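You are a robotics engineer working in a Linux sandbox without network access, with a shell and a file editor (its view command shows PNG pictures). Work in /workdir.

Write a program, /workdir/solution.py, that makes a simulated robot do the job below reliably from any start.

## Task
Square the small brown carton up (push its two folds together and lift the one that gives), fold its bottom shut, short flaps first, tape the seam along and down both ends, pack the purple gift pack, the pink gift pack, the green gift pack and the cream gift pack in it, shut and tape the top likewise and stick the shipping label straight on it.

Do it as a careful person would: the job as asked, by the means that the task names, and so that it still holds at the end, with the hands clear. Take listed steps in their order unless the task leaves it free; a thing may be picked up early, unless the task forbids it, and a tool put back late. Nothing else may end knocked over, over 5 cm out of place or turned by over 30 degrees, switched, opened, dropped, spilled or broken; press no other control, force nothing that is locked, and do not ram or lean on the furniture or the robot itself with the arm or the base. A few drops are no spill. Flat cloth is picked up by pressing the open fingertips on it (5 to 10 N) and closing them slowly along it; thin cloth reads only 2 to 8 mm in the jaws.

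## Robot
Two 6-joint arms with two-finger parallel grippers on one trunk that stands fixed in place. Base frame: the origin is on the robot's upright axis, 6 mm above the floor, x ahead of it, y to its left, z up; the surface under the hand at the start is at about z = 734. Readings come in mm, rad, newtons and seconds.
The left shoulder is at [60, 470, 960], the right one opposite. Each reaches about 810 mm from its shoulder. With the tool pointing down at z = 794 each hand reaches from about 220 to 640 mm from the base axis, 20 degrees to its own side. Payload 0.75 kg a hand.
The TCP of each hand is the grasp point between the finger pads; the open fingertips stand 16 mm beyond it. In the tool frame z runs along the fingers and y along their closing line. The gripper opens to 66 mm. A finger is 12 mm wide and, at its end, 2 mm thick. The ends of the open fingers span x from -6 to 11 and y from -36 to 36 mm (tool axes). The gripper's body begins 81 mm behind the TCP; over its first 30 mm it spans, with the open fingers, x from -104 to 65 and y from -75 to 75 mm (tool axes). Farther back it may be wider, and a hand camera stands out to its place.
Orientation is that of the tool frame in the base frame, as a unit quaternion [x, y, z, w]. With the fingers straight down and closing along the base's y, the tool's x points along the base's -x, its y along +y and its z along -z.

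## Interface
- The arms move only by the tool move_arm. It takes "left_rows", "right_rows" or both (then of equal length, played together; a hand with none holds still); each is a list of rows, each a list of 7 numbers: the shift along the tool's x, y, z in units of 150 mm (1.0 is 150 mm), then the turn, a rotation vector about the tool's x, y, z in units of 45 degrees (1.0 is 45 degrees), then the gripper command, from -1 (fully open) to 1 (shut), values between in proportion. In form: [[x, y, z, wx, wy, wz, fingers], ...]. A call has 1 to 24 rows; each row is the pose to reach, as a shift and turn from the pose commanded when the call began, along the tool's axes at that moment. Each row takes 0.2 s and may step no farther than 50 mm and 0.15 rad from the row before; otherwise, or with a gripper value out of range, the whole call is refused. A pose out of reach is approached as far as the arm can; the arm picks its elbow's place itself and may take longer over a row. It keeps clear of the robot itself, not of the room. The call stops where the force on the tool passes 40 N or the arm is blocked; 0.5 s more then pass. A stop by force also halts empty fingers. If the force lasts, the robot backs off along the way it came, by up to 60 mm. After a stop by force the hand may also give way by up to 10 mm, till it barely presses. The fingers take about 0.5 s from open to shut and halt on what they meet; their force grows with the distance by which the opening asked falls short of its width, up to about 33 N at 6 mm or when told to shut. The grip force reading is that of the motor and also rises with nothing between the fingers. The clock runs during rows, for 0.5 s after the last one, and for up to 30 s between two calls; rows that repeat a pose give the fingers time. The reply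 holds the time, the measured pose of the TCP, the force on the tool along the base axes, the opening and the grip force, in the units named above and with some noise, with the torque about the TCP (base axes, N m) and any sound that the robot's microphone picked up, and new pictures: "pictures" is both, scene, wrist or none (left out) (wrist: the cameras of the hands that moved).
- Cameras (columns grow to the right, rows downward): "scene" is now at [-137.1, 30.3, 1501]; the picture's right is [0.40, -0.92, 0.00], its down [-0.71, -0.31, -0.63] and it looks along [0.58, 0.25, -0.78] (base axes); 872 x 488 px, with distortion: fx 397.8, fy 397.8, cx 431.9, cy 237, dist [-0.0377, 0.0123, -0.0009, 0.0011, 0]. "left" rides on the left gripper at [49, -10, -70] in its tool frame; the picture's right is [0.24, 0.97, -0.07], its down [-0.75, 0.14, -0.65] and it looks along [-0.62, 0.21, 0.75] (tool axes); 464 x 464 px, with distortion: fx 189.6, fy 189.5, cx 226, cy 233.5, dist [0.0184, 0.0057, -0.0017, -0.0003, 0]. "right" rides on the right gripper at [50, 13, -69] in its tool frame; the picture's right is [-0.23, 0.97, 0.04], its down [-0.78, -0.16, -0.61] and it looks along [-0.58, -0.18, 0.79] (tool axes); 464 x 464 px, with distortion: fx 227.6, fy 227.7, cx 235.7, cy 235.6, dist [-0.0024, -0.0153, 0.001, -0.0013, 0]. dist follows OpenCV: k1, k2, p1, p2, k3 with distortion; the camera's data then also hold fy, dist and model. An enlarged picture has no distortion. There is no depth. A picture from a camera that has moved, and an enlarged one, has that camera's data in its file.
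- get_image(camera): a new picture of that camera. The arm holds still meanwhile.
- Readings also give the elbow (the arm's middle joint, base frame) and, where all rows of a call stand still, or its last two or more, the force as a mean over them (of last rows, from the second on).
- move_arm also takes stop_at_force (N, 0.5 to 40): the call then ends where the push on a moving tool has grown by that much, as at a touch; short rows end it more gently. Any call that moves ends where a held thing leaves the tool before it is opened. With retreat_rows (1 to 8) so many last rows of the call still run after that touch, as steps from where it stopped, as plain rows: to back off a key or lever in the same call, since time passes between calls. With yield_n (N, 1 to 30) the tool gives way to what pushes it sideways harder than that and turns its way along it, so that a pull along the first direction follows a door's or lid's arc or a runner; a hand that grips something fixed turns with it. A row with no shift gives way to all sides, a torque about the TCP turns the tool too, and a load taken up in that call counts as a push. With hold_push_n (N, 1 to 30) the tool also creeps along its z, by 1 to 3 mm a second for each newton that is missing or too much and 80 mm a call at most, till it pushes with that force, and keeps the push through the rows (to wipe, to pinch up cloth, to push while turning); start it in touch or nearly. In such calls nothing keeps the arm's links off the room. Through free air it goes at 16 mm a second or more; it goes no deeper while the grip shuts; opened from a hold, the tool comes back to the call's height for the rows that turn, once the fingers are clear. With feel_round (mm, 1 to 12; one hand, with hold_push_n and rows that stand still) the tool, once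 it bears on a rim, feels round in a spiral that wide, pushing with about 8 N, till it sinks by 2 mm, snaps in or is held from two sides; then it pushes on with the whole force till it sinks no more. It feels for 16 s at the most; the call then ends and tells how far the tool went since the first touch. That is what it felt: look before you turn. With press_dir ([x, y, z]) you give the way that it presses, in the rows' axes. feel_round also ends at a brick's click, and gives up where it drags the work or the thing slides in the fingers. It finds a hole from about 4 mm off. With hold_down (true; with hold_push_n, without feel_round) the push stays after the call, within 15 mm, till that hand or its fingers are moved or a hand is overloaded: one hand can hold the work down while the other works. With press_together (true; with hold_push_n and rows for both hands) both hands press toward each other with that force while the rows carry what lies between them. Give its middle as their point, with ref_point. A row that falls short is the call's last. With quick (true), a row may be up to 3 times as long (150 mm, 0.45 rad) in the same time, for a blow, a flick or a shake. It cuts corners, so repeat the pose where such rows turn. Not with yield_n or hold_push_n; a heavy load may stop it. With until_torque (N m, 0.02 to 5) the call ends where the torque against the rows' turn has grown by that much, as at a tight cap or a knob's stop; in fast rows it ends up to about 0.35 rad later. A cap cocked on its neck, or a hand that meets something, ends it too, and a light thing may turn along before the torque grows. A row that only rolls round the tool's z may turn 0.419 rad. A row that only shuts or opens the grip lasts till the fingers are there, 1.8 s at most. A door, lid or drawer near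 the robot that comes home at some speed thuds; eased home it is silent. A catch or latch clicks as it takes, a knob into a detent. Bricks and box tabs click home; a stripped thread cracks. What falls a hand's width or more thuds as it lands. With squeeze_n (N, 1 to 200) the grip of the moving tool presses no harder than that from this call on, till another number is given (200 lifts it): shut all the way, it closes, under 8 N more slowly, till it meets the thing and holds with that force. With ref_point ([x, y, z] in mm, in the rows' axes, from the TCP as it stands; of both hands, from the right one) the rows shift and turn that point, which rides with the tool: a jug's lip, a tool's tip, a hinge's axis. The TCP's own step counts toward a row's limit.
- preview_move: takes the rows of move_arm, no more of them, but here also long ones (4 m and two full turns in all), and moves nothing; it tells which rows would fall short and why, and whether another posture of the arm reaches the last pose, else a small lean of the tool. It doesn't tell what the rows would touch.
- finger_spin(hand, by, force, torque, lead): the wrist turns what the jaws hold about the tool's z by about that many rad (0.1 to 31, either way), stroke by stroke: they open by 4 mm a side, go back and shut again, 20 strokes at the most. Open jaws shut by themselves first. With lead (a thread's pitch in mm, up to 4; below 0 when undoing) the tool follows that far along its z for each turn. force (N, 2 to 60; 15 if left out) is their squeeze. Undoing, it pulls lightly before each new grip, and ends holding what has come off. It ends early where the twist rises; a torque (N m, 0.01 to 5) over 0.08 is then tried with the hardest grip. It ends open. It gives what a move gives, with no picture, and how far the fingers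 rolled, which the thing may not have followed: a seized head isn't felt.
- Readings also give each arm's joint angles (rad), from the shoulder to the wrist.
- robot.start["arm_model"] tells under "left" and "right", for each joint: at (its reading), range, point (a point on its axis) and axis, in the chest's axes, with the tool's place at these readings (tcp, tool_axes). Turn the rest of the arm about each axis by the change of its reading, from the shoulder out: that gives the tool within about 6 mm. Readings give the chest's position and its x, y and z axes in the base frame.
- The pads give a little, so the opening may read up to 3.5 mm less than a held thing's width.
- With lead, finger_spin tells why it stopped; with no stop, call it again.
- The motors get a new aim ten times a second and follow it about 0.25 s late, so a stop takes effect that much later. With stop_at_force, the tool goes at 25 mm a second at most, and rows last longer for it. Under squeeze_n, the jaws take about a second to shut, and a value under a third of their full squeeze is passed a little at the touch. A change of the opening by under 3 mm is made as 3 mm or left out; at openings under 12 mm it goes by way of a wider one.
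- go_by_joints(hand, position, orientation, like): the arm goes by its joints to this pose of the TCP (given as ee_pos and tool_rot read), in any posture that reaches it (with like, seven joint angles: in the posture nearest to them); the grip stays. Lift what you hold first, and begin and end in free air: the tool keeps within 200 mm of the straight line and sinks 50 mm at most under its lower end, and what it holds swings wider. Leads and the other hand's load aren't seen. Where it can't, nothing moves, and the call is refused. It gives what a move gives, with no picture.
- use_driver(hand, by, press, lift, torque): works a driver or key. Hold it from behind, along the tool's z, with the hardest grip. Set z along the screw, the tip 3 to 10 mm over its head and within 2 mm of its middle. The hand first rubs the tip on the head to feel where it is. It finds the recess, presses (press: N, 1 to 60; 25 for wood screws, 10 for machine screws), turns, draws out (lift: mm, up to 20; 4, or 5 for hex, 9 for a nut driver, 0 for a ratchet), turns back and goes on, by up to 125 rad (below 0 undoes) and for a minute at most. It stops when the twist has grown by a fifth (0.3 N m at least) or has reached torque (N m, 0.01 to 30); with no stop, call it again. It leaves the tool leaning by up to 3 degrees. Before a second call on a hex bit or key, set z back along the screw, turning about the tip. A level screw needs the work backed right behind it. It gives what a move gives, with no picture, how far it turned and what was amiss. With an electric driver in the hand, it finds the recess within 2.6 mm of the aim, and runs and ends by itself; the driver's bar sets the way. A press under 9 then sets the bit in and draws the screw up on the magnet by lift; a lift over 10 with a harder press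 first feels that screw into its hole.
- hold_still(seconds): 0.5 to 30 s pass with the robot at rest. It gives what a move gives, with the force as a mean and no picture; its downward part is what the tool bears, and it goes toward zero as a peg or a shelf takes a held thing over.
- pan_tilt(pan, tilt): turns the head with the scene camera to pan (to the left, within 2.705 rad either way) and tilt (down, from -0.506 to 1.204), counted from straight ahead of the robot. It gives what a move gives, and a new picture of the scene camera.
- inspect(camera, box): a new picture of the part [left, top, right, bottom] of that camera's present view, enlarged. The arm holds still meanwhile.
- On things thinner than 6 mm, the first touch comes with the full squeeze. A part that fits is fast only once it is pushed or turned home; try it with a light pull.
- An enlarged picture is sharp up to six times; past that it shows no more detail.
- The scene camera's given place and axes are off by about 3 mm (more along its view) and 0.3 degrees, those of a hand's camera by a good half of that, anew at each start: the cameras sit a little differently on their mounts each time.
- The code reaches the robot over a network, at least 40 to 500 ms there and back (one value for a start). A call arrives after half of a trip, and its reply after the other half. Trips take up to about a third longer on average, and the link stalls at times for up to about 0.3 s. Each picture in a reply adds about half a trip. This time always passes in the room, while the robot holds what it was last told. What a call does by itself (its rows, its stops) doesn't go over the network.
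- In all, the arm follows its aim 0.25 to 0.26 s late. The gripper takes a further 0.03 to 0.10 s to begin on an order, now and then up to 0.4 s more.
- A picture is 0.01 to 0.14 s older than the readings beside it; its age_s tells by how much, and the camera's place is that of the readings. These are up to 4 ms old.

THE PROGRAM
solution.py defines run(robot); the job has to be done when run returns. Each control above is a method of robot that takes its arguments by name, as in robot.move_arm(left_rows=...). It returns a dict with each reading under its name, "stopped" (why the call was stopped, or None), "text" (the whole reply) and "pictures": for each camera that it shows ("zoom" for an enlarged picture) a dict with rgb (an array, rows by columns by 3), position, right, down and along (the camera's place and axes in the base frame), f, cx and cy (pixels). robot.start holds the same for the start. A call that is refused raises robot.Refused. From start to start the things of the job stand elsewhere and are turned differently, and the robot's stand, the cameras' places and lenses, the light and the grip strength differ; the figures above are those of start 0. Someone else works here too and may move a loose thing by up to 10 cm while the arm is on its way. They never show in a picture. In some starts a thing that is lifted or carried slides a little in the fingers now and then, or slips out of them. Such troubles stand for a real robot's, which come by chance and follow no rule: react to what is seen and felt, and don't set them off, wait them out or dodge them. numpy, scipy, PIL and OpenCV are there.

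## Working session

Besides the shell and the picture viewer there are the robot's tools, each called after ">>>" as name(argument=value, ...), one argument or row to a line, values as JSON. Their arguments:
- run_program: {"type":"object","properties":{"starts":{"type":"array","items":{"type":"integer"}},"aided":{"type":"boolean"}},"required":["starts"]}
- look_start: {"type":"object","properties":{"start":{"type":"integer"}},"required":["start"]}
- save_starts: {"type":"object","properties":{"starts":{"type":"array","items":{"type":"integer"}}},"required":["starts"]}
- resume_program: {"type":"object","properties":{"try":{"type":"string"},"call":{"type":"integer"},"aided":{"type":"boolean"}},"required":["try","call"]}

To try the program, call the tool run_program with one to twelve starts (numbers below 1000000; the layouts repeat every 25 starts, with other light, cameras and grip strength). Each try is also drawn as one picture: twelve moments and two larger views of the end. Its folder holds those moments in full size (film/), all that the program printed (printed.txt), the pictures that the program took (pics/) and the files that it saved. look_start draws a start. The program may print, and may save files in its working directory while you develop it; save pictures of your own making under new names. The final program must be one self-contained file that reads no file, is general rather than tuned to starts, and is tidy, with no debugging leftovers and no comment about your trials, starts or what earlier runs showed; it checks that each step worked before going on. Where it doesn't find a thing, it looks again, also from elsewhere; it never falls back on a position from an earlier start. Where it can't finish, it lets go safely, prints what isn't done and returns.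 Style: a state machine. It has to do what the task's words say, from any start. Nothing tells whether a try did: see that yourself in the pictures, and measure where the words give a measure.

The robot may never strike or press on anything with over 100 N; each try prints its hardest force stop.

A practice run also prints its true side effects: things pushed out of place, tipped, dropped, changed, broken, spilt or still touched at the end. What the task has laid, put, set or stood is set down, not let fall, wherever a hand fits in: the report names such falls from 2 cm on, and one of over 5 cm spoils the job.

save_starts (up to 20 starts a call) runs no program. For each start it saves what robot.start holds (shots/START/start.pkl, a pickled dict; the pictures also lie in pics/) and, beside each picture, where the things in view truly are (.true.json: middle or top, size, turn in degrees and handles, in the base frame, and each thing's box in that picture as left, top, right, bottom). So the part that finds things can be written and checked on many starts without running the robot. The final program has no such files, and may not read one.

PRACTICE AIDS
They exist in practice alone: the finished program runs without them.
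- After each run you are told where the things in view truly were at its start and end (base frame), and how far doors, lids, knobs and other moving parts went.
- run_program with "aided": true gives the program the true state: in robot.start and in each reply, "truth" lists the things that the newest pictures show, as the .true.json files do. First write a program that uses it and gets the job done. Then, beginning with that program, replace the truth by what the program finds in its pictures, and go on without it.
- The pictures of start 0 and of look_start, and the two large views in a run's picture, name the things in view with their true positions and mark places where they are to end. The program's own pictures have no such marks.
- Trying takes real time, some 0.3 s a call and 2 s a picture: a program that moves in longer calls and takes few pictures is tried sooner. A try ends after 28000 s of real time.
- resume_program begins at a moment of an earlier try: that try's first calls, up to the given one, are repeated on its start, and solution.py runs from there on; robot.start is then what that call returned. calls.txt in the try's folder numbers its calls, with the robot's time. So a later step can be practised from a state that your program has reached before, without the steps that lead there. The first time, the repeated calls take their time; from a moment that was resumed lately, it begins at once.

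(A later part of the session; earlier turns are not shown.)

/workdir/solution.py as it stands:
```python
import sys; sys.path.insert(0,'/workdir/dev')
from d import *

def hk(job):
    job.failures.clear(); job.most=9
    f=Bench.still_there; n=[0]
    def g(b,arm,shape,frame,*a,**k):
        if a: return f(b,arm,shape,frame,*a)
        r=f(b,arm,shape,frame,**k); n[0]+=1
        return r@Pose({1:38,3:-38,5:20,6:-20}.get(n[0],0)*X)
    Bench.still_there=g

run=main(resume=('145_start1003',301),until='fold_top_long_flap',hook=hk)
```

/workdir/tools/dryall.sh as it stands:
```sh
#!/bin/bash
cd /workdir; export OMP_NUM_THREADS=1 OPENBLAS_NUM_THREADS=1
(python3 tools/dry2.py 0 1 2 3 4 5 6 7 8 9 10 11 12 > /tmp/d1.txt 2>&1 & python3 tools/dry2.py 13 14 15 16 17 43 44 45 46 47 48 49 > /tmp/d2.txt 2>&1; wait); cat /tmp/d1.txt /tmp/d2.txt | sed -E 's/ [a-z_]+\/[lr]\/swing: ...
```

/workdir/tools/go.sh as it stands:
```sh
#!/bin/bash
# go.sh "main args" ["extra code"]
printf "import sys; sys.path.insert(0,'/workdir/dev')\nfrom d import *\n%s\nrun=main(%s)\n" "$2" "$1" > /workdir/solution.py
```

```bash
cd /workdir && cat src/g_job.py
```

```text
# ---------------------------------------------------------------- the job

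class Job:
    """The state machine. A state does one step, checks it and gives the next state."""

    OPENING, SQUARING, BOTTOM_UP, UPRIGHT, LABELLING = (380, 90), (380, 10, 0), (395, -25, 65), (384, 14, 65), (384, 85, 100)
    SHEET = lattice([box((-137, 137), (-292, 122), (5, 5))])
    OPENING_ROOM = np.concatenate([SHEET, lattice([box((-25, 15), (130, 175), (35, 35)), box((-30, 20), (-358, -300), (55, 55))])])
    LABEL_PLACE = Pose((0, -40, 0))
    SLOTS = {"purple": (51, 0, 14), "pink": (-9, 1, 8), "green": (59, 0, 17), "cream": (-1, 1, 8)}
    TRIES = 5

    def __init__(self, robot):
        self.rig = Rig(robot, self.obstacles)
        self.eyes = Eyes(self.rig)
        self.bench = Bench(self.eyes)
        self.left, self.right = self.rig.arms
        self.sides = ((self.left, 1), (self.right, -1))
        self.gun_home = self.gun_place = self.gun_grip = self.label_grip = self.way_back = None
        self.push_height, self.gun_sag, self.piles = 8.0, 0.0, [0.0, 0.0]
        self.to_do = ["square the carton up", "shut and tape its bottom", *(f"pack the {c} gift pack" for c in self.SLOTS),
                      "shut and tape its top", "stick the label on"]
        self.state = self.again = self.survey
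        self.failures = collections.Counter()

    def run(self):
        while self.state:
            self.step()
        if self.to_do:
            print("Not done: " + "; ".join(self.to_do) + ".")

    def step(self):
        """Run one state. After trouble, let go and take the job up at `self.again`."""
        state = self.again = self.state
        try:
            self.state = state()
        except (Trouble, ArithmeticError, LookupError, ValueError, cv2.error) as trouble:
            print(f"{state.__name__}: {trouble}")
            self.failures[state.__name__, len(self.to_do)] += 1
            self.state = self.again if max(self.failures.values()) < self.TRIES else None
            self.let_go()

    def let_go(self):
        """Put back what the hands hold and draw them back, but for a hand that the next state needs as it is."""
        rig = self.rig
        busy = {self.take_gun: self.left, self.stick_label: self.right}.get(self.state)
        for arm in (arm for arm in (self.right, self.left) if arm is not busy):
            try:
                if arm.held and (arm.width > 15 or self.label_grip):
                    self.lay_gun_down() if arm.load else self.lay_back(arm)
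                arm.held, arm.load = [], 0.0
                if arm.width > 0.8 or self.label_grip:
                    rig.fingers([arm], max(OPEN, opening(arm.width + 25)), squeeze_n=200)
                if arm.pose.p[2] < self.bench.table + 300:
                    rig.move({arm: arm.pose.shifted(25 * Z - 50 * arm.pose.R[:, 2])}, mm=10)
                rig.park(arm)
            except Trouble as trouble:
                print(f"letting go: {trouble}")
                self.failures["let_go", len(self.to_do)] += 1
                if max(self.failures.values()) < self.TRIES:
                    return self.let_go()
                self.state = None

    def setbacks(self, *states):
        """How often these states have failed since something was last ticked off."""
        return sum(self.failures[state.__name__, len(self.to_do)] for state in states)

    def obstacles(self):
        return self.bench.obstacles()

    def station(self, place):
        """The carton as it is, moved to a place of work."""
        carton = self.bench.carton
        return replace(carton, frame=level(*place[:2], carton.frame.p[2], place[2]))

    def both(self, pose, *steps):
        """Ways for both hands, from a function of the hand's side (1 is left) and a step's numbers."""
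        return {arm: [pose(side, *step) for step in steps] for arm, side in self.sides}

    def look(self, arm, camera, target):
        """A view of a target by a hand's camera, from a given place."""
        poses = [Pose.placing((50, 0, -70), camera, aim(target - camera, x=Z) @ turn(Z, roll) @ turn(Y, tilt))
                 for tilt in (8, 20, 35, 50) for roll in range(0, 360, 45)]
        self.rig.fingers([arm], OPEN)
        self.rig.begin(arm, *([pose] for pose in poses if self.rig.clearance(arm, [pose], self.obstacles(), arm.width).min() > 25))
        return self.eyes.wrist(arm)

    def drag(self, frame, there, middle, spread, check):
        """Slide the carton from one frame to another, under two fingertips on either side of its point `middle`."""
        rig = self.rig

        def way(side, nearer):
            axes = aim(-Z * cos(10) - side * Y * sin(10), x=-X)
            return [frame.toward(there, part) @ Pose.placing(TIP, middle + vec(-nearer, side * spread, height), axes)
                    for part, height in ((0, 60), (0, 15), (0, -7), (0.5, -7), (1, -7), (1, 60))]

        rig.fingers(rig.arms, SHUT)
        ways = {arm: rig.begin(arm, *(way(side, nearer) for nearer in (0, 30, 60, 85)), ample=0.04) for arm, side in self.sides}
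        check()
        rig.move({arm: way[1] for arm, way in ways.items()})
        rig.move({arm: way[2] for arm, way in ways.items()}, mm=4)
        outward = {arm: unit(way[4].p - way[2].p + Z) @ unit(way[3].p - arm.shoulder) for arm, way in ways.items()}
        deeper = {arm: np.clip((21 - arm.force[2]) / 2.5, -2, 7) - 2 * outward[arm] for arm in rig.arms}
        rig.move({arm: [pose.shifted(-deeper[arm] * Z) for pose in way[2:-1]] for arm, way in ways.items()}, mm=7, onward=True)
        lag = np.mean([arm.goal.p - arm.pose.p for arm in rig.arms], axis=0) * (X + Y)
        rig.move({arm: arm.goal.shifted(lag) for arm in rig.arms}, mm=7, onward=True)
        rig.move({arm: way[-1] for arm, way in ways.items()})

    def slide_carton(self, place):
        """Slide the shut carton to a place of work, unless it is there."""
        carton, there = self.bench.see_carton(), self.station(place)
        if vec(*carton.frame.gap(there.frame)) @ (1, 150) > 45:
            self.drag(carton.seam, there.seam, (0, 0, 0), 72, self.check_unmoved)
            self.bench.carton = there
            self.rig.park(self.left, self.right)
            if vec(*self.bench.see_carton().frame.gap(there.frame)) @ (1, 100) > 50:
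                raise Trouble("the carton did not slide with the hands")

    def check_unmoved(self, slack=4):
        before = self.bench.carton.frame
        if self.bench.see_carton().frame.gap(before)[0] > slack:
            raise Trouble("the carton has been moved")

    def check_pinch(self, *arms):
        if not all(1 < arm.width < 5 for arm in arms):
            raise Trouble("a flap is not between the fingers")

    # ------------------------------------------------------------ getting ready

    def survey(self):
        bench = self.bench
        for arm in self.rig.arms:
            self.rig.move({arm: arm.pose.shifted(Z * max(0.0, 950 - arm.pose.p[2]))}, grip=OPEN)
            self.rig.park(arm)
        bench.table = bench.USUAL_HEIGHT
        bench.white = white_tone(self.eyes.scene(Eyes.AHEAD), bench.table)
        bench.see_all(measure_table=True)
        return self.calibrate_arms

    def calibrate_arms(self):
        """Each hand looks at the things from four sides, which tells where it truly is."""
        rig, bench = self.rig, self.bench
        self.again = self.survey
        shots = []
        for arm, side in ((self.left, 1), (self.right, -1)):
            own = []
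            for bearing, slant, roll in ((60, 35, 180), (100, 35, 90), (75, 45, 0), (35, 35, -80)):
                ahead = turn(Z, -side * bearing)[:, 0]
                axes = aim(ahead * sin(slant) - Z * cos(slant), x=ahead) @ turn(Z, side * roll)
                camera = bench.carton.frame.p - 370 * axes[:, 2]
                rig.begin(arm, *([Pose.placing((50, 0, -70), camera + back * unit(arm.shoulder - camera), axes @ turn(Y, 25))]
                                 for back in (0, 50, 100, -50)))
                own.append((arm.motors, rig.call("get_image", camera=arm.side)["pictures"][arm.side], arm.finger_blocks()))
            rig.park(arm)
            arm.camera_offset = camera_offset(arm, [View(picture, arm.forward(q).inverse()) for q, picture, _ in own])
            shots += [(arm, q, View(picture, Pose(arm.forward(q).R @ arm.camera_offset), fingers)) for q, picture, fingers in own]
        things = [*bench.carton.blocks(), *bench.pack_blocks(), *moved(bench.gun, Gun.SHAPE),
                  *moved(bench.label, [*Label.EDGE, Label.FEEDER])]
        zeros, shift, share = calibrate(shots, things)
        before = bench.base
        bench.see_flat_carton()
        if share < 0.5 - 0.03 * sum(self.failures.values()) or bench.base.gap(before)[0] > 3:
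            raise Trouble("the hands' pictures do not agree with the scene")
        for arm, zero in zeros.items():
            arm.zero = zero
        bench.base, self.eyes.shift = bench.base.shifted(shift), self.eyes.shift + shift
        bench.table += shift[2]
        return self.clear_gun

    def clear_gun(self):
        """Lay the tape gun farther off until its last use, if it would cramp the right hand."""
        bench = self.bench

        def cramping():
            bench.see_gun()
            return distances(vec(*self.BOTTOM_UP[:2], bench.gun.p[2])[None], moved(bench.gun, Gun.BULK)).min() < 158

        if cramping():
            self.grasp_gun()
            liked = self.gun_home.shifted(-130 * Y)
            self.gun_place = bench.roomiest(liked, [liked.shifted(by) for by in grid(50, 30, 10)], lattice(Gun.BULK), ample=30)
            self.lay_gun_down()
            self.rig.park(self.right)
            if cramping():
                raise Trouble("the tape gun did not get out of the way")
        return self.clear_packs

    def clear_packs(self):
        """Move aside any pack that would cramp the work on the carton, or lie out of sight behind it."""
        bench = self.bench
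        bench.see_all()
        upright = Carton(level(*self.UPRIGHT[:2], bench.table + Carton.LID, self.UPRIGHT[2]), upper=(0, 0, -28, -28)).blocks()
        for colour in sorted(bench.packs, key=lambda c: bench.packs[c].top.p[1]):
            pack = bench.packs[colour].blocks()
            cramping = distances(self.opening_place() @ self.OPENING_ROOM, pack).min() < 6 or distances(lattice(pack), upright).min() < 90
            if cramping or self.eyes.wide.sees(lattice(pack), upright).mean() < 0.6:
                self.move_aside(colour)
        return self.place_carton

    def move_aside(self, colour):
        bench = self.bench
        self.take_pack(colour)
        pack = bench.packs[colour]
        way = [pack.top.inverse() @ pose for pose in self.way_back]
        room = np.concatenate([lattice(pack.shape), way[-1] @ self.left.points(66)])
        liked = level(400, 440, bench.table + pack.size[2], pack.top.yaw + wrapped(90 - pack.top.yaw, 180))
        there = bench.roomiest(liked, [liked.shifted(by) for by in grid(150, 70, 10)], room, colour, ample=25)
        self.way_back = [there @ pose for pose in way]
        bench.packs[colour] = replace(pack, top=there)
        self.let_go()
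        if bench.see_pack(colour).top.gap(there)[0] > 30:
            raise Trouble(f"the {colour} gift pack did not get out of the way")

    def opening_place(self, allowed=lambda frame: True):
        """The place for the flat carton where the hands have most room beside its folds."""
        liked = level(*self.OPENING, self.bench.table)
        frames = [liked.shifted(by).turned(Z, yaw) for by in grid(30, 80, 10) for yaw in range(-4, 13, 4)]
        return self.bench.roomiest(liked, [self.bench.base, *filter(allowed, frames)], self.OPENING_ROOM)

    # ------------------------------------------------------------ squaring the carton up

    def place_carton(self):
        """Slide the flat carton to its place, in stages if the straight way is barred."""
        bench, sheet = self.bench, self.SHEET
        for last in (False, False, False, True):
            base, neighbours = bench.base, bench.neighbours()
            least = min(5, distances(base @ sheet, neighbours).min())
            there = self.opening_place(lambda frame: distances(base.toward(frame, 0.5) @ sheet, neighbours).min() >= least)
            slack = 40 if last else 20 if distances(base @ self.OPENING_ROOM, neighbours).min() > 7 else 6
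            if np.abs(there @ sheet - base @ sheet).max() < slack:
                return self.open_carton
            self.again = self.clear_packs
            self.drag(base, there, (-35, -85, 10), 160, self.check_flat_carton)
            self.rig.park(self.left, self.right)
            bench.see_all()
        raise Trouble("the carton does not slide with the hands")

    def check_flat_carton(self):
        bench = self.bench
        seen, share = slide([self.eyes.close(bench.carton.blocks())], Carton.lying(Pose(), bench.gape).blocks(), bench.base)
        if share < 0.35 or seen.gap(bench.base)[0] > 4:
            raise Trouble("the carton has been moved")

    def open_carton(self):
        """Push the right fold, at the height of its crease, against the left hand, and lift it as it gives."""
        rig, bench, left, right = self.rig, self.bench, self.left, self.right
        self.again = self.check_opened
        along = bench.base.R[:, 1]

        def tip(side, at, lean):
            return Pose.placing((2, -2 * side, 16), at, aim(-Z * cos(lean) - side * along * sin(lean), y=along))

        def beside(side, height):
            return tip(side, bench.base @ (-5, 219 * side - 86, height), 23 + 5 * side)

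        def edge():
            return right.pose @ (2, 2, 16)

        for arm, way in self.both(beside, (90,), (0,)).items():
            rig.begin(arm, way)
        rig.move(self.both(beside, (50,)), grip=SHUT)
        self.check_flat_carton()
        rig.move(self.both(beside, (18,)), mm=12)
        for arm in (left, right):
            if not rig.touch(arm, -40 * Z) or abs((arm.pose @ TIP)[2] - bench.table) > 9:
                self.again = self.survey if self.setbacks(self.open_carton) == 1 else self.check_opened
                raise Trouble("a fingertip did not come down on the bench")
        ajar = max(0.0, bench.gape - 4)
        start = edge() + Z * (self.push_height + Carton.SHORT * sin(ajar))
        rig.play({left: [left.command.shifted(-4 * Z)]})
        rig.move({right: [tip(-1, start - 5 * along, 24), tip(-1, start + 2 * along - 2 * Z, 24)]}, mm=3)
        for _ in range(17):
            if -right.force @ along < 11:
                rig.play({right: [right.command.shifted(3 * along + 0.4 * Z * (start - edge()))]})
        if not 12 < (edge() - start) @ along < 42:
            self.push_height -= 1.0
            raise Trouble("the hands did not meet the folds")
        crease, radius, arc = edge() + Carton.SHORT * (along * cos(ajar) - Z * sin(ajar)) - 6 * Z, Carton.SHORT - 8, []
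        rig.play({right: [right.command.shifted((Z + 0.4 * along) * lift) for lift in (8, 16, 22, 26)]})
< truncated lines 281-669 >
...() < 0.92 or min(near.mean(), far.mean()) < 0.8:
            raise Trouble(f"tape covers {seam.mean():.0%} of the seam, {near.mean():.0%} and {far.mean():.0%} of the ends")
        self.tick("shut and tape its top" if carton.lower else "shut and tape its bottom")
        return self.clear_feeder if carton.lower else self.flip_carton

    # ------------------------------------------------------------ packing

    def flip_carton(self):
        """Hold the carton between both hands' tips and roll it over. The right hand comes in askew, to clear the platform."""
        rig, bench = self.rig, self.bench
        self.slide_carton(self.BOTTOM_UP)
        carton, self.again = bench.carton, self.check_flipped
        askew = 8 + 5 * self.setbacks(self.flip_carton)

        def tip(side, out, lift, roll, frame=carton.frame):
            ahead = turn(Z, askew * (side < 0 and roll == 0)) @ (-side * X * cos(10) - Z * sin(10))
            axes = turn(ahead, -side * (roll + 55)) @ aim(ahead, x=Z)
            return frame @ Pose.placing(TIP, (side * (89 + out), 0, lift - 27), axes)

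        bulk = [tip(side, out, -28, 180, Pose()) @ self.left.points(0) for side in (1, -1) for out in (-10, 20)]
        bulk.append(lattice([box((-89, 89), (-124, 124), (-120, -120))]))
        there = bench.roomiest(carton.frame, [carton.frame.shifted(by) for by in grid(40, 50, 10)], np.concatenate(bulk))
        over = [(-17, 0, 0), *[(-17, 78, roll) for roll in range(0, 181, 45)], (-17, 30, 180, there), (-17, -31, 180, there)]
        rig.fingers(rig.arms, SHUT)
        for arm, way in self.both(tip, (50, 60, 0), *over).items():
            rig.begin(arm, way)
        rig.move(self.both(tip, (12, 0, 0)), mm=20)
        rig.settle({self.left: tip(1, 12, 0, 0), self.right: tip(-1, 12, 0, 0)}, 3)
        rig.move(self.both(tip, *over), mm=10, rad=0.1)
        bench.carton = replace(carton, frame=there)
        rig.move(self.both(tip, (15, -28, 180, there), (50, 100, 180, there)), mm=10)
        return self.check_flipped

    def check_flipped(self):
        bench, before = self.bench, self.bench.carton
        self.again = self.flip_carton
        self.rig.park(self.left, self.right)
        flipped = Carton(level(*before.frame.p[:2], bench.table + Carton.LID, before.frame.yaw), 180 - before.corner, lower=90.0)
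        if not bench.see_one_of((flipped, ()), (before, ())).lower:
            raise Trouble("the carton has not turned over")
        return self.spread_flaps

    def spread_flaps(self):
        """Bend both long flaps outward to make room for the hand, and bring the carton within its reach."""
        rig = self.rig
        carton, there = self.bench.see_carton(loose=(2, 3)), self.station(self.UPRIGHT)
        rig.fingers(rig.arms, opening(45))
        ways = {}
        for arm, side, fold in ((self.left, "back", carton.upper[3]), (self.right, "front", carton.upper[2])):
            steps = [(0, fold, 125), (0, fold, 50), *[(k / 4, fold - (65 + fold) * k / 4, 50) for k in (1, 2, 3, 4)],
                     (1, -49, 50), (1, -32, 50), (1, -32, 125)]
            ways[arm] = rig.begin(arm, *([replace(carton, frame=carton.frame.toward(there.frame, part)).pinch(side, 0, out, facing, lean, bend)
                                          for part, bend, out in steps] for lean in (0, -10, 10, -20, 20) for facing in (1, -1)))
        rig.move({arm: way[1] for arm, way in ways.items()}, mm=15)
        rig.fingers(rig.arms, SHUT)
        self.check_pinch(*rig.arms)
        self.bench.carton = there.folded({2: -28, 3: -28})
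        rig.move({arm: way[2:-1] for arm, way in ways.items()}, mm=6)
        rig.fingers(rig.arms, OPEN)
        rig.move({arm: way[-1] for arm, way in ways.items()}, mm=15)
        rig.park(*rig.arms)
        if max(self.bench.see_carton(loose=(2, 3)).upper[2:]) > -18:
            raise Trouble("the long flaps do not stay spread")
        return self.pack_gift if self.bench.packs else self.fold_top_short_flaps

    def pack_grasp(self, top, height):
        """The best way to take a pack: the hand in the pack's frame, and its way down."""
        bench, left = self.bench, self.left
        near = [Rig.PLATFORM, *bench.carton.blocks()]
        options = []
        for frame in (f for f in (top, top @ level(0, 0, 0, 180)) if f.R[1, 0] > -0.3):
            for lean, roll in itertools.product(range(12, 43, 6), range(-21, 28, 3)):
                grip = Pose.placing(TIP, (-14, 0, 9 - height), aim(-Z * cos(lean) - X * sin(lean), x=X))
                hand = (frame @ grip).turned(frame.R[:, 0], -roll, frame @ grip @ TIP)
                hand = hand.shifted(Z * max(0, 33 * abs(sin(roll)) - 6) - frame.R[:, 1] * roll / 9)
                stretch = np.linalg.norm(hand @ (0, 0, -left.HAND) + 50 * Z - left.shoulder)
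                room = self.rig.clearance(left, [hand, hand.shifted(50 * Z)], near, 66).min()
                liked, wrung = np.interp(top.p[0], (480, 560), (0, 6)), max(0, abs(left.postures(hand)[0][5]) - 2.7)
                cost = abs(roll - liked) + lean / 2 + 3 * max(0, 12 - room) + 5 * max(0, stretch - 592) + 500 * wrung
                options.append((cost, grip, [hand.shifted(50 * Z), hand]))
        return min(options, key=lambda option: option[0])[1:]

    def free_pack(self, colour):
        """Slide a pack that lies too far off, or too close to another, for a sound grasp, under the open fingertips."""
        rig, bench, left = self.rig, self.bench, self.left
        pack = bench.packs[colour]
        room = lattice([*pack.shape, box((-20, 20), (-36, 36), (-12, -12))], 15)
        along, across, _ = pack.top.inverse() @ left.shoulder
        away = math.hypot(max(0, abs(along) - 140), across)
        cramped = distances(pack.top @ room, bench.neighbours(colour)).min() < 1
        if pack.top.p[2] > bench.table + 42 or not (away > 600 or cramped):
            return
        near, deep = np.sign(across) * Y, np.interp(away, (250, 650), (7, 13))
        frames = [pack.top.shifted(max(0, away - 560) * pack.top.R @ near + by) for by in ((0, 0, 0), *grid(40, 100, 10))]
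        by = bench.roomiest(frames[0], frames, room, colour).p - pack.top.p
        hands = [pack.top @ Pose.placing((10, 0, 16), -10 * near * (away > 600), aim(-Z * cos(lean) - near * sin(lean), x=near))
                 for lean in (30, 20, 10, 0)]
        way = rig.begin(left, *([hand.shifted(35 * Z), hand, hand.shifted(by), hand.shifted(by + 70 * Z)] for hand in hands))
        hand = bench.still_there(left, pack.shape, pack.top) @ pack.top.inverse() @ way[1]
        rig.move({left: [hand.shifted(20 * Z), hand.shifted(-deep * Z)]}, mm=5)
        rig.move({left: hand.shifted(by + (2 - deep) * Z)}, mm=6, onward=True)
        rig.move({left: left.pose.shifted(70 * Z)}, mm=12)
        rig.park(left)
        bench.see_pack(colour)

    def take_pack(self, colour):
        """Lift a pack off the bench; gives the hand in the pack's frame."""
        rig, bench, left = self.rig, self.bench, self.left
        for other in bench.packs if self.setbacks(self.clear_packs, self.pack_gift) else [colour]:
            bench.see_pack(other)
        rig.fingers([left], OPEN)
        self.free_pack(colour)
        pack = bench.packs[colour]
        _, width, height = pack.size
        rig.begin(left, self.pack_grasp(pack.top, height)[1])
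        top = bench.still_there(left, pack.shape, pack.top, rise=2 + abs(pack.top.p[2] - height - bench.table) / 3)
        bench.packs[colour] = replace(pack, top=top)
        grip, self.way_back = self.pack_grasp(top, height)
        rig.move({left: self.way_back}, mm=8)
        rig.fingers([left], SHUT, squeeze_n=14)
        if not width - 6 < left.width < width + 12:
            raise Trouble(f"the {colour} gift pack is not between the fingers")
        left.held = moved(grip.inverse(), pack.shape)
        rig.move({left: self.way_back[0].shifted(20 * unit(left.shoulder - left.pose.p))}, mm=10)
        return grip

    def pack_gift(self):
        """Take the next pack and lay it in the carton."""
        rig, bench, left = self.rig, self.bench, self.left
        colour = self.next_pack()
        along, pile, roll = self.SLOTS[colour]
        carton = bench.see_carton()
        grip = self.take_pack(colour)
        shape, (_, width, height) = bench.packs[colour].shape, bench.packs[colour].size

        def hand(y, z, tilt=0.0):
            return carton.frame @ Pose((0, y, z + width / 2 * sin(tilt)), turn(X, tilt)) @ grip

        rest = self.piles[pile] + height - 45
        above = hand(0.55 * along, height + 145).turned(carton.frame.R[:, 1], 15)
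        rig.travel(left, left.postures(above)[0])
        self.check_unmoved()
        rig.move({left: hand(0.55 * along, height + 75)}, mm=20)
        expected = left.pose @ grip.inverse()
        seen, share = find_held_pack(self.eyes.wrist(left), shape, expected, grip.p)
        askew = vec(*seen.gap(expected)) @ (1, 100) > 32
        if askew and self.setbacks(self.pack_gift) < 1 + 2 * (share > 0.7):
            raise Trouble(f"the {colour} gift pack sits askew in the fingers")
        if share > 0.4 and not askew:
            grip = Pose(seen.inverse() @ left.pose.p, grip.R)
        rig.move({left: [hand(0.55 * along, height + 65, roll / 2), hand(along, rest + 45, roll), hand(along, rest, roll)]}, mm=8)
        rig.settle({left: hand(along, rest, roll)}, 3)
        if left.width < width - 6:
            raise Trouble(f"the {colour} gift pack has slipped out")
        left.held, self.again = [], self.check_packed
        rig.fingers([left], max(OPEN, opening(left.width + 9)))
        rig.move({left: [hand(along, rest + 45, roll), hand(0.55 * along, height + 100)]}, mm=15)
        laid = carton.frame @ Pose((0, along, rest))
        share = slide([self.eyes.wrist(left).unprinted(laid.p)], shape, laid, (12, 7, 4, 3))[1]
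        rig.move({left: above})
        rig.park(left)
        return self.count_packed if share > 0.3 else self.check_packed

    def check_packed(self):
        """A pack that was let go in the carton, but not seen lying there, may have come out again with the hand."""
        self.again = self.pack_gift
        if self.bench.pack_in(self.eyes.scene(), self.next_pack()):
            raise Trouble(f"the {self.next_pack()} gift pack does not lie in the carton")
        return self.count_packed

    def count_packed(self):
        colour = self.next_pack()
        self.piles[self.SLOTS[colour][1]] += self.bench.packs.pop(colour).size[2]
        self.tick(f"pack the {colour} gift pack")
        return self.pack_gift if self.bench.packs else self.fold_top_short_flaps

    def next_pack(self):
        return next(colour for colour in self.SLOTS if colour in self.bench.packs)

    def lay_back(self, arm):
        if arm.pose.gap(self.bench.carton.frame)[0] < 140:
            self.rig.move({arm: arm.pose.shifted(Z * (self.bench.table + 220 - arm.pose.p[2]))}, mm=15)
        self.rig.move({arm: self.rig.begin(arm, self.way_back)}, mm=8)

    # ------------------------------------------------------------ labelling

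    def clear_feeder(self):
        """Slide the carton away from the label's feeder."""
        self.slide_carton(self.LABELLING)
        return self.take_label

    def take_label(self):
        """Pinch the end of the label that stands out from its feeder, as flatly as there is room for, and peel it off."""
        rig, bench, right = self.rig, self.bench, self.right
        bench.see_label()
        near = [*bench.carton.blocks(), *moved(bench.gun, Gun.BULK)]

        def way(label, slope, grip):
            hand = label @ Pose.placing(TIP, (15 - Label.LENGTH / 2, 0, -3), turn(Y, slope) @ grip)
            return [hand @ Pose((0, 0, -45)), hand, hand.shifted(Z * (50 + 100 * sin(slope)))]

        for slope, swing in sorted(itertools.product(range(20, 70, 5), (0, 15, -15, 30)), key=lambda pair: 3 * pair[0] + abs(pair[1])):
            grip = aim(turn(Z, swing)[:, 0], y=-Z)
            poses = way(bench.label, slope, grip)
            joints = right.postures(poses[0])[0]
            if rig.clearance(right, poses, near, 24).min() > 8 and right.leeway(poses, joints) > 0.12:
                break
        rig.fingers([right], opening(24), squeeze_n=200)
        rig.travel(right, joints)
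        poses = way(bench.still_there(right, [*Label.EDGE, Label.FEEDER], bench.label, rise=3), slope, grip)
        rig.move({right: poses[1]}, mm=8)
        rig.settle({right: poses[1]})
        rig.fingers([right], SHUT)
        right.held = [box((-70, 70), (-30, 30), (0, 125))]
        rig.move({right: poses[2]}, mm=8)
        rig.park(right)
        if label_stands_out(self.eyes.close(moved(bench.label, Label.EDGE)), bench.label) > 0.5:
            raise Trouble("the label is still on its feeder")
        self.label_grip, self.way_back = Pose(R=grip), poses[:0:-1]
        return self.stick_label

    def stick_label(self):
        """Lay the label down from its free end on, let go with the fingertips clear of the lid, and wipe it on."""
        rig, left, right = self.rig, self.left, self.right
        place = self.bench.see_carton().seam @ self.LABEL_PLACE

        def hand(slope, lift=0.0, back=0.0):
            at = (57 - 99 * cos(slope) - back, 0, 3 + lift + 99 * sin(slope))
            return place @ Pose.placing(TIP, at, turn(Y, 36) @ self.label_grip.R)

        def finger(x, lift):
            return place @ Pose.placing((-4, 0, 16), (x, 0, lift), aim(-Y * sin(50) - Z * cos(50), x=Z))

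        rig.begin(right, [hand(45, 80), hand(0)])
        self.check_unmoved()
        rig.move({right: hand(45, 25)}, mm=20)
        self.again, right.held = self.check_label, []
        rig.move({right: [hand(slope) for slope in (45, 30, 15, 3)]}, mm=5)
        rig.begin(left, [finger(35, 60), finger(35, 0)])
        rig.move({left: [finger(35, 15), finger(35, -8)]}, mm=6, grip=SHUT)
        rig.move({right: hand(8)}, mm=1, onward=True, ease=opening(10))
        rig.move({right: [hand(8, 3, 30), hand(8, 45, 80)]}, mm=5)
        rig.park(right)
        rig.move({left: [finger(*step) for step in ((-54, -8), (-54, 15), (0, 15), (0, -8), (54, -8), (54, 60))]}, mm=6)
        rig.park(left)
        return self.check_label

    def check_label(self):
        """The label has to lie wholly on the lid, and straight."""
        carton = self.bench.see_carton()
        label, share = find_stuck_label(self.eyes.close(carton.blocks()[:4]), carton.seam @ self.LABEL_PLACE)
        if share < 0.5:
            self.again = self.take_label
            raise Trouble("the label is not on the carton")
        label = carton.seam.inverse() @ label
        if abs(label.yaw) < 8 and abs(label.p[1]) + Label.WIDTH / 2 < Carton.SHORT / 2 + 5:
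            self.tick("stick the label on")
        return None

    def tick(self, item):
        if item in self.to_do:
            self.to_do.remove(item)


def run(robot):
    Job(robot).run()
```

```bash
cd /workdir && tools/go.sh "" && cat solution.py | head -30 && tools/dryall.sh 2>&1 | tail -10; cat tools/s.sh
```

```text
import sys; sys.path.insert(0,'/workdir/dev')
from d import *

run=main()
15 359 at/[350,110,8]/:5 open_carton/l/pack[266]:8 open_carton/l/pack[271]:8 open_carton/r/gun[275]:5 at/[395,-25,65]/:23 lab/[30,0,-1]/:
16 364 at/[360,50,0]/:16 at/[395,-25,65]/:34 lab/[20,0,-1]/:
17 371 at/[350,70,12]/:13 at/[430,480,-90]/:27 open_carton/r/gun[272]:3 open_carton/r/gun[275]:4 stand_carton/r/gun[327]:7 at/[395,-25,65]/:26 lab/[20,0,-1]/:
43 357 at/[380,80,0]/:17 at/[395,-25,65]/:33 lab/[20,0,-1]/:
44 356 at/[380,90,0]/:12 at/[395,-25,65]/:45 pack_gift/l/plat[801]:4 lab/[20,0,-1]/:
45 388 at/[402,-349,37]/:82 at/[380,90,0]/:26 at/[500,500,-90]/:10 open_carton/r/gun[272]:3 open_carton/r/gun[275]:4 at/[395,-25,65]/:34 lab/[35,0,-1]/:
46 362 at/[380,60,0]/:20 at/[395,-25,65]/:12 lab/[20,0,-1]/:
47 362 at/[380,90,0]/:23 at/[395,-25,65]/:23 lab/[20,0,-1]/:
48 356 at/[380,90,0]/:27 at/[395,-25,65]/:46 lab/[20,0,-1]/:
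49 376 at/[380,70,0]/:12 at/[400,500,90]/:28 at/[380,90,0]/:13 at/[395,-25,65]/:48 lab/[20,0,-1]/:
#!/bin/bash
# s.sh runNo : troubles of each try
for d in /workdir/runs/$1_*; do echo "== $(basename $d) $(tail -1 $d/out.txt | cut -c1-100) peak $(grep -oE ' F[0-9]+ ' $d/out.txt | tr -d ' F' | sort -n | tail -1)"; grep -vE '^@|swing$' $d/out.txt | cut -c1-150 | uniq -c | head -${2:-8}; done
```

>>> run_program(
  starts=[1019,1020,1021,1022,1023,1024,1025,1026,1027,1028,1029,1030],
)

```text
start 1019: the program ran to its end; ended at 1233 s after 517 calls; force stops 0; side effects: none; picture: runs/147_start1019/film.png
truly, at the start (base frame, mm): small brown carton middle [421.0, 93.0, 733.0], turned -104.0 degrees; purple gift pack middle [230.0, 464.0, 749.0], turned 85.0 degrees; small brown carton inside top [378.0, 104.0, 820.0], turned -104.0 degrees; pink gift pack middle [418.0, 346.0, 749.0], turned -101.0 degrees; green gift pack middle [541.0, 399.0, 749.0], turned 65.0 degrees; cream gift pack middle [325.0, 361.0, 749.0], turned 62.0 degrees; shipping label middle [589.0, -218.0, 806.0], turned -99.0 degrees; small brown carton back bottom flap middle [289.0, -49.0, 743.0], turned to 0.0 degrees (shut 90.0, open 0.0); small brown carton back wall middle [380.0, -71.0, 743.0], turned to 178.0 degrees (shut 90.0, open 0.0); small brown carton front bottom flap middle [330.0, 116.0, 733.0], turned to 0.0 degrees (shut 90.0, open 0.0); small brown carton left bottom flap middle [343.0, 149.0, 740.0], turned to 0.0 degrees (shut 90.0, open 0.0); small brown carton left wall middle [430.0, 127.0, 740.0], turned to 2.0 degrees (shut 90.0, open 0.0); small brown carton back top flap middle [471.0, -94.0, 743.0], turned to 0.0 degrees (shut 90.0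, open 0.0); small brown carton front top flap middle [512.0, 70.0, 733.0], turned to 0.0 degrees (shut 90.0, open 0.0); small brown carton left top flap middle [517.0, 105.0, 740.0], turned to 0.0 degrees (shut 90.0, open 0.0); pink ribbon reel middle [665.0, 406.0, 742.0], turned -97.0 degrees
truly, at the end (base frame, mm): small brown carton middle [388.0, -7.0, 783.0], turned -176.0 degrees; purple gift pack middle [319.0, 86.0, 756.0], turned 94.0 degrees; pink gift pack middle [384.0, 82.0, 752.0], turned -86.0 degrees; green gift pack middle [310.0, 75.0, 792.0], turned 95.0 degrees; cream gift pack middle [377.0, 81.0, 788.0], turned 94.0 degrees; shipping label middle [386.0, 38.0, 836.0], turned -85.0 degrees; red tape gun middle [384.0, -339.0, 760.0], turned -55.0 degrees; white liner pad middle [432.0, -639.0, 744.0], turned -85.0 degrees; small brown carton back wall middle [373.0, 166.0, 783.0], turned to 91.1 degrees (shut 90.0, open 0.0); small brown carton back top flap middle [376.0, 123.0, 834.0], turned to 89.6 degrees (shut 90.0, open 0.0)
truly, parts that move: small brown carton back bottom flap turns from 90 (shut) to 0 (open) degrees: 0 at the start, -0.1 to 90 on the way, 90 at the end; small brown carton back wall turns from 90 (shut) to 0 (open) degrees: 178 at the start, 48.1 to 178 on the way, 91.1 at the end; small brown carton front bottom flap turns from 90 (shut) to 0 (open) degrees: 0 at the start, -0.4 to 90.5 on the way, 90 at the end; small brown carton left bottom flap turns from 90 (shut) to 0 (open) degrees: 0 at the start, -0.6 to 163.4 on the way, 92.7 at the end; small brown carton left wall turns from 90 (shut) to 0 (open) degrees: 2 at the start, 2 to 131.9 on the way, 88.9 at the end; small brown carton back top flap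 turns from 90 (shut) to 0 (open) degrees: 0 at the start, -31.8 to 89.7 on the way, 89.6 at the end; small brown carton front top flap turns from 90 (shut) to 0 (open) degrees: 0 at the start, -31.6 to 90.3 on the way, 90.1 at the end; small brown carton left top flap turns from 90 (shut) to 0 (open) degrees: 0 at the start, 0 to 161.1 on the way, 89.8 at the end

start 1020: the program ran to its end; ended at 1153 s after 543 calls; force stops 0; side effects: none; picture: runs/147_start1020/film.png
truly, at the start (base frame, mm): small brown carton middle [340.0, 148.0, 747.0], turned -80.0 degrees; purple gift pack middle [333.0, 434.0, 765.0], turned -104.0 degrees; small brown carton inside top [296.0, 140.0, 834.0], turned -80.0 degrees; pink gift pack middle [415.0, 364.0, 765.0], turned -114.0 degrees; green gift pack middle [618.0, 128.0, 765.0], turned -80.0 degrees; cream gift pack middle [565.0, 379.0, 765.0], turned 86.0 degrees; shipping label middle [631.0, -194.0, 821.0], turned -81.0 degrees; small brown carton back wall middle [371.0, -19.0, 757.0], turned to 178.0 degrees (shut 90.0, open 0.0); small brown carton back bottom flap middle [278.0, -36.0, 757.0], turned to 0.0 degrees (shut 90.0, open 0.0); small brown carton back top flap middle [463.0, -2.0, 757.0], turned to 0.0 degrees (shut 90.0, open 0.0); small brown carton front bottom flap middle [248.0, 131.0, 747.0], turned to 0.0 degrees (shut 90.0, open 0.0); red tape gun middle [378.0, -249.0, 775.0], turned 37.0 degrees; small brown carton left wall middle [334.0, 182.0, 754.0], turned to 2.0 degrees (shut 90.0, open 0.0); small brown carton front top flap middle [432.0, 165.0, 747.0], turned to 0.0 degrees (shut 90.0, open 0.0); small brown carton left bottom flap middle [245.0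, 166.0, 754.0], turned to 0.0 degrees (shut 90.0, open 0.0); small brown carton left top flap middle [422.0, 199.0, 754.0], turned to 0.0 degrees (shut 90.0, open 0.0)
truly, at the end (base frame, mm): small brown carton middle [394.0, 2.0, 798.0], turned -172.0 degrees; purple gift pack middle [323.0, 77.0, 772.0], turned -83.0 degrees; small brown carton inside top [382.0, 88.0, 753.0], turned -172.0 degrees; green gift pack middle [311.0, 81.0, 810.0], turned -82.0 degrees; cream gift pack middle [375.0, 87.0, 806.0], turned 98.0 degrees; shipping label middle [385.0, 48.0, 851.0], turned -82.0 degrees; white liner pad middle [438.0, -620.0, 760.0], turned -89.0 degrees; red tape gun middle [383.0, -245.0, 775.0], turned 37.0 degrees; small brown carton back wall middle [369.0, 174.0, 798.0], turned to 90.1 degrees (shut 90.0, open 0.0); small brown carton back top flap middle [375.0, 131.0, 849.0], turned to 90.2 degrees (shut 90.0, open 0.0); grey tray blank fourth wall middle [375.0, -760.0, 754.0], turned to 24.5 degrees (shut 90.0, open 0.0)
truly, parts that move: small brown carton back wall turns from 90 (shut) to 0 (open) degrees: 178 at the start, 46.5 to 178 on the way, 90.1 at the end; small brown carton back bottom flap turns from 90 (shut) to 0 (open) degrees: 0 at the start, 0 to 90.3 on the way, 90 at the end; small brown carton back top flap turns from 90 (shut) to 0 (open) degrees: 0 at the start, -48.8 to 90.3 on the way, 90.2 at the end; small brown carton front bottom flap turns from 90 (shut) to 0 (open) degrees: 0 at the start, 0 to 90.4 on the way, 90 at the end; small brown carton left wall turns from 90 (shut) to 0 (open) degrees: 2 at the start, 2 to 133.5 on the way, 89.9 at the end; small brown carton front top flap turns from 90 (shut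) to 0 (open) degrees: 0 at the start, -47.9 to 90.3 on the way, 90.2 at the end; small brown carton left bottom flap turns from 90 (shut) to 0 (open) degrees: 0 at the start, -1.3 to 164.6 on the way, 90 at the end; small brown carton left top flap turns from 90 (shut) to 0 (open) degrees: 0 at the start, 0 to 159.1 on the way, 89.9 at the end

start 1021: the program ran to its end; ended at 1006 s after 511 calls; force stops 0; side effects: none; picture: runs/147_start1021/film.png
truly, at the start (base frame, mm): small brown carton middle [380.0, 62.0, 751.0], turned -99.0 degrees; purple gift pack middle [361.0, 330.0, 767.0], turned -91.0 degrees; small brown carton inside top [336.0, 69.0, 837.0], turned -99.0 degrees; pink gift pack middle [522.0, 449.0, 767.0], turned -3.0 degrees; green gift pack middle [451.0, 282.0, 767.0], turned -98.0 degrees; cream gift pack middle [274.0, 310.0, 767.0], turned 102.0 degrees; shipping label middle [633.0, -248.0, 824.0], turned -92.0 degrees; small brown carton left wall middle [386.0, 97.0, 758.0], turned to 2.0 degrees (shut 90.0, open 0.0); small brown carton front bottom flap middle [288.0, 76.0, 751.0], turned to 0.0 degrees (shut 90.0, open 0.0); small brown carton back wall middle [355.0, -106.0, 760.0], turned to 178.0 degrees (shut 90.0, open 0.0); small brown carton left bottom flap middle [297.0, 110.0, 758.0], turned to 0.0 degrees (shut 90.0, open 0.0); small brown carton front top flap middle [473.0, 48.0, 751.0], turned to 0.0 degrees (shut 90.0, open 0.0); small brown carton back bottom flap middle [262.0, -92.0, 760.0], turned to 0.0 degrees (shut 90.0, open 0.0); small brown carton left top flap middle [475.0, 83.0, 758.0], turned to 0.0 degrees (shut 90.0, open 0.0); small brown carton back top flap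 middle [447.0, -120.0, 760.0], turned to 0.0 degrees (shut 90.0, open 0.0); carton leaflet middle [673.0, 73.0, 882.0], turned -95.0 degrees
truly, at the end (base frame, mm): small brown carton middle [393.0, 0.0, 801.0], turned -175.0 degrees; purple gift pack middle [326.0, 75.0, 774.0], turned -85.0 degrees; small brown carton inside top [386.0, 86.0, 757.0], turned -175.0 degrees; green gift pack middle [317.0, 75.0, 810.0], turned -86.0 degrees; cream gift pack middle [382.0, 83.0, 806.0], turned 94.0 degrees; shipping label middle [387.0, 47.0, 854.0], turned -85.0 degrees; red tape gun middle [431.0, -401.0, 778.0], turned -9.0 degrees; small brown carton back wall middle [378.0, 173.0, 801.0], turned to 90.2 degrees (shut 90.0, open 0.0); small brown carton back top flap middle [382.0, 130.0, 852.0], turned to 90.0 degrees (shut 90.0, open 0.0); white liner pad middle [431.0, -686.0, 762.0], turned -87.0 degrees
truly, parts that move: small brown carton left wall turns from 90 (shut) to 0 (open) degrees: 2 at the start, 2 to 133.1 on the way, 89.8 at the end; small brown carton front bottom flap turns from 90 (shut) to 0 (open) degrees: 0 at the start, 0 to 90.4 on the way, 90 at the end; small brown carton back wall turns from 90 (shut) to 0 (open) degrees: 178 at the start, 46.9 to 178 on the way, 90.2 at the end; small brown carton left bottom flap turns from 90 (shut) to 0 (open) degrees: 0 at the start, -2.2 to 161.6 on the way, 89.7 at the end; small brown carton front top flap turns from 90 (shut) to 0 (open) degrees: 0 at the start, -47.7 to 90.3 on the way, 90.1 at the end; small brown carton back bottom flap turns from 90 (shut) to 0 (open) degrees: 0 at the start, -0.3 to 90.1 on the way, 90 at the end; small brown carton left top flap turns from 90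 (shut) to 0 (open) degrees: 0 at the start, 0 to 160.8 on the way, 89.8 at the end; small brown carton back top flap turns from 90 (shut) to 0 (open) degrees: 0 at the start, -48.5 to 90 on the way, 90 at the end

start 1022: the program ran to its end; ended at 1093 s after 520 calls; force stops 0; side effects: none; picture: runs/147_start1022/film.png
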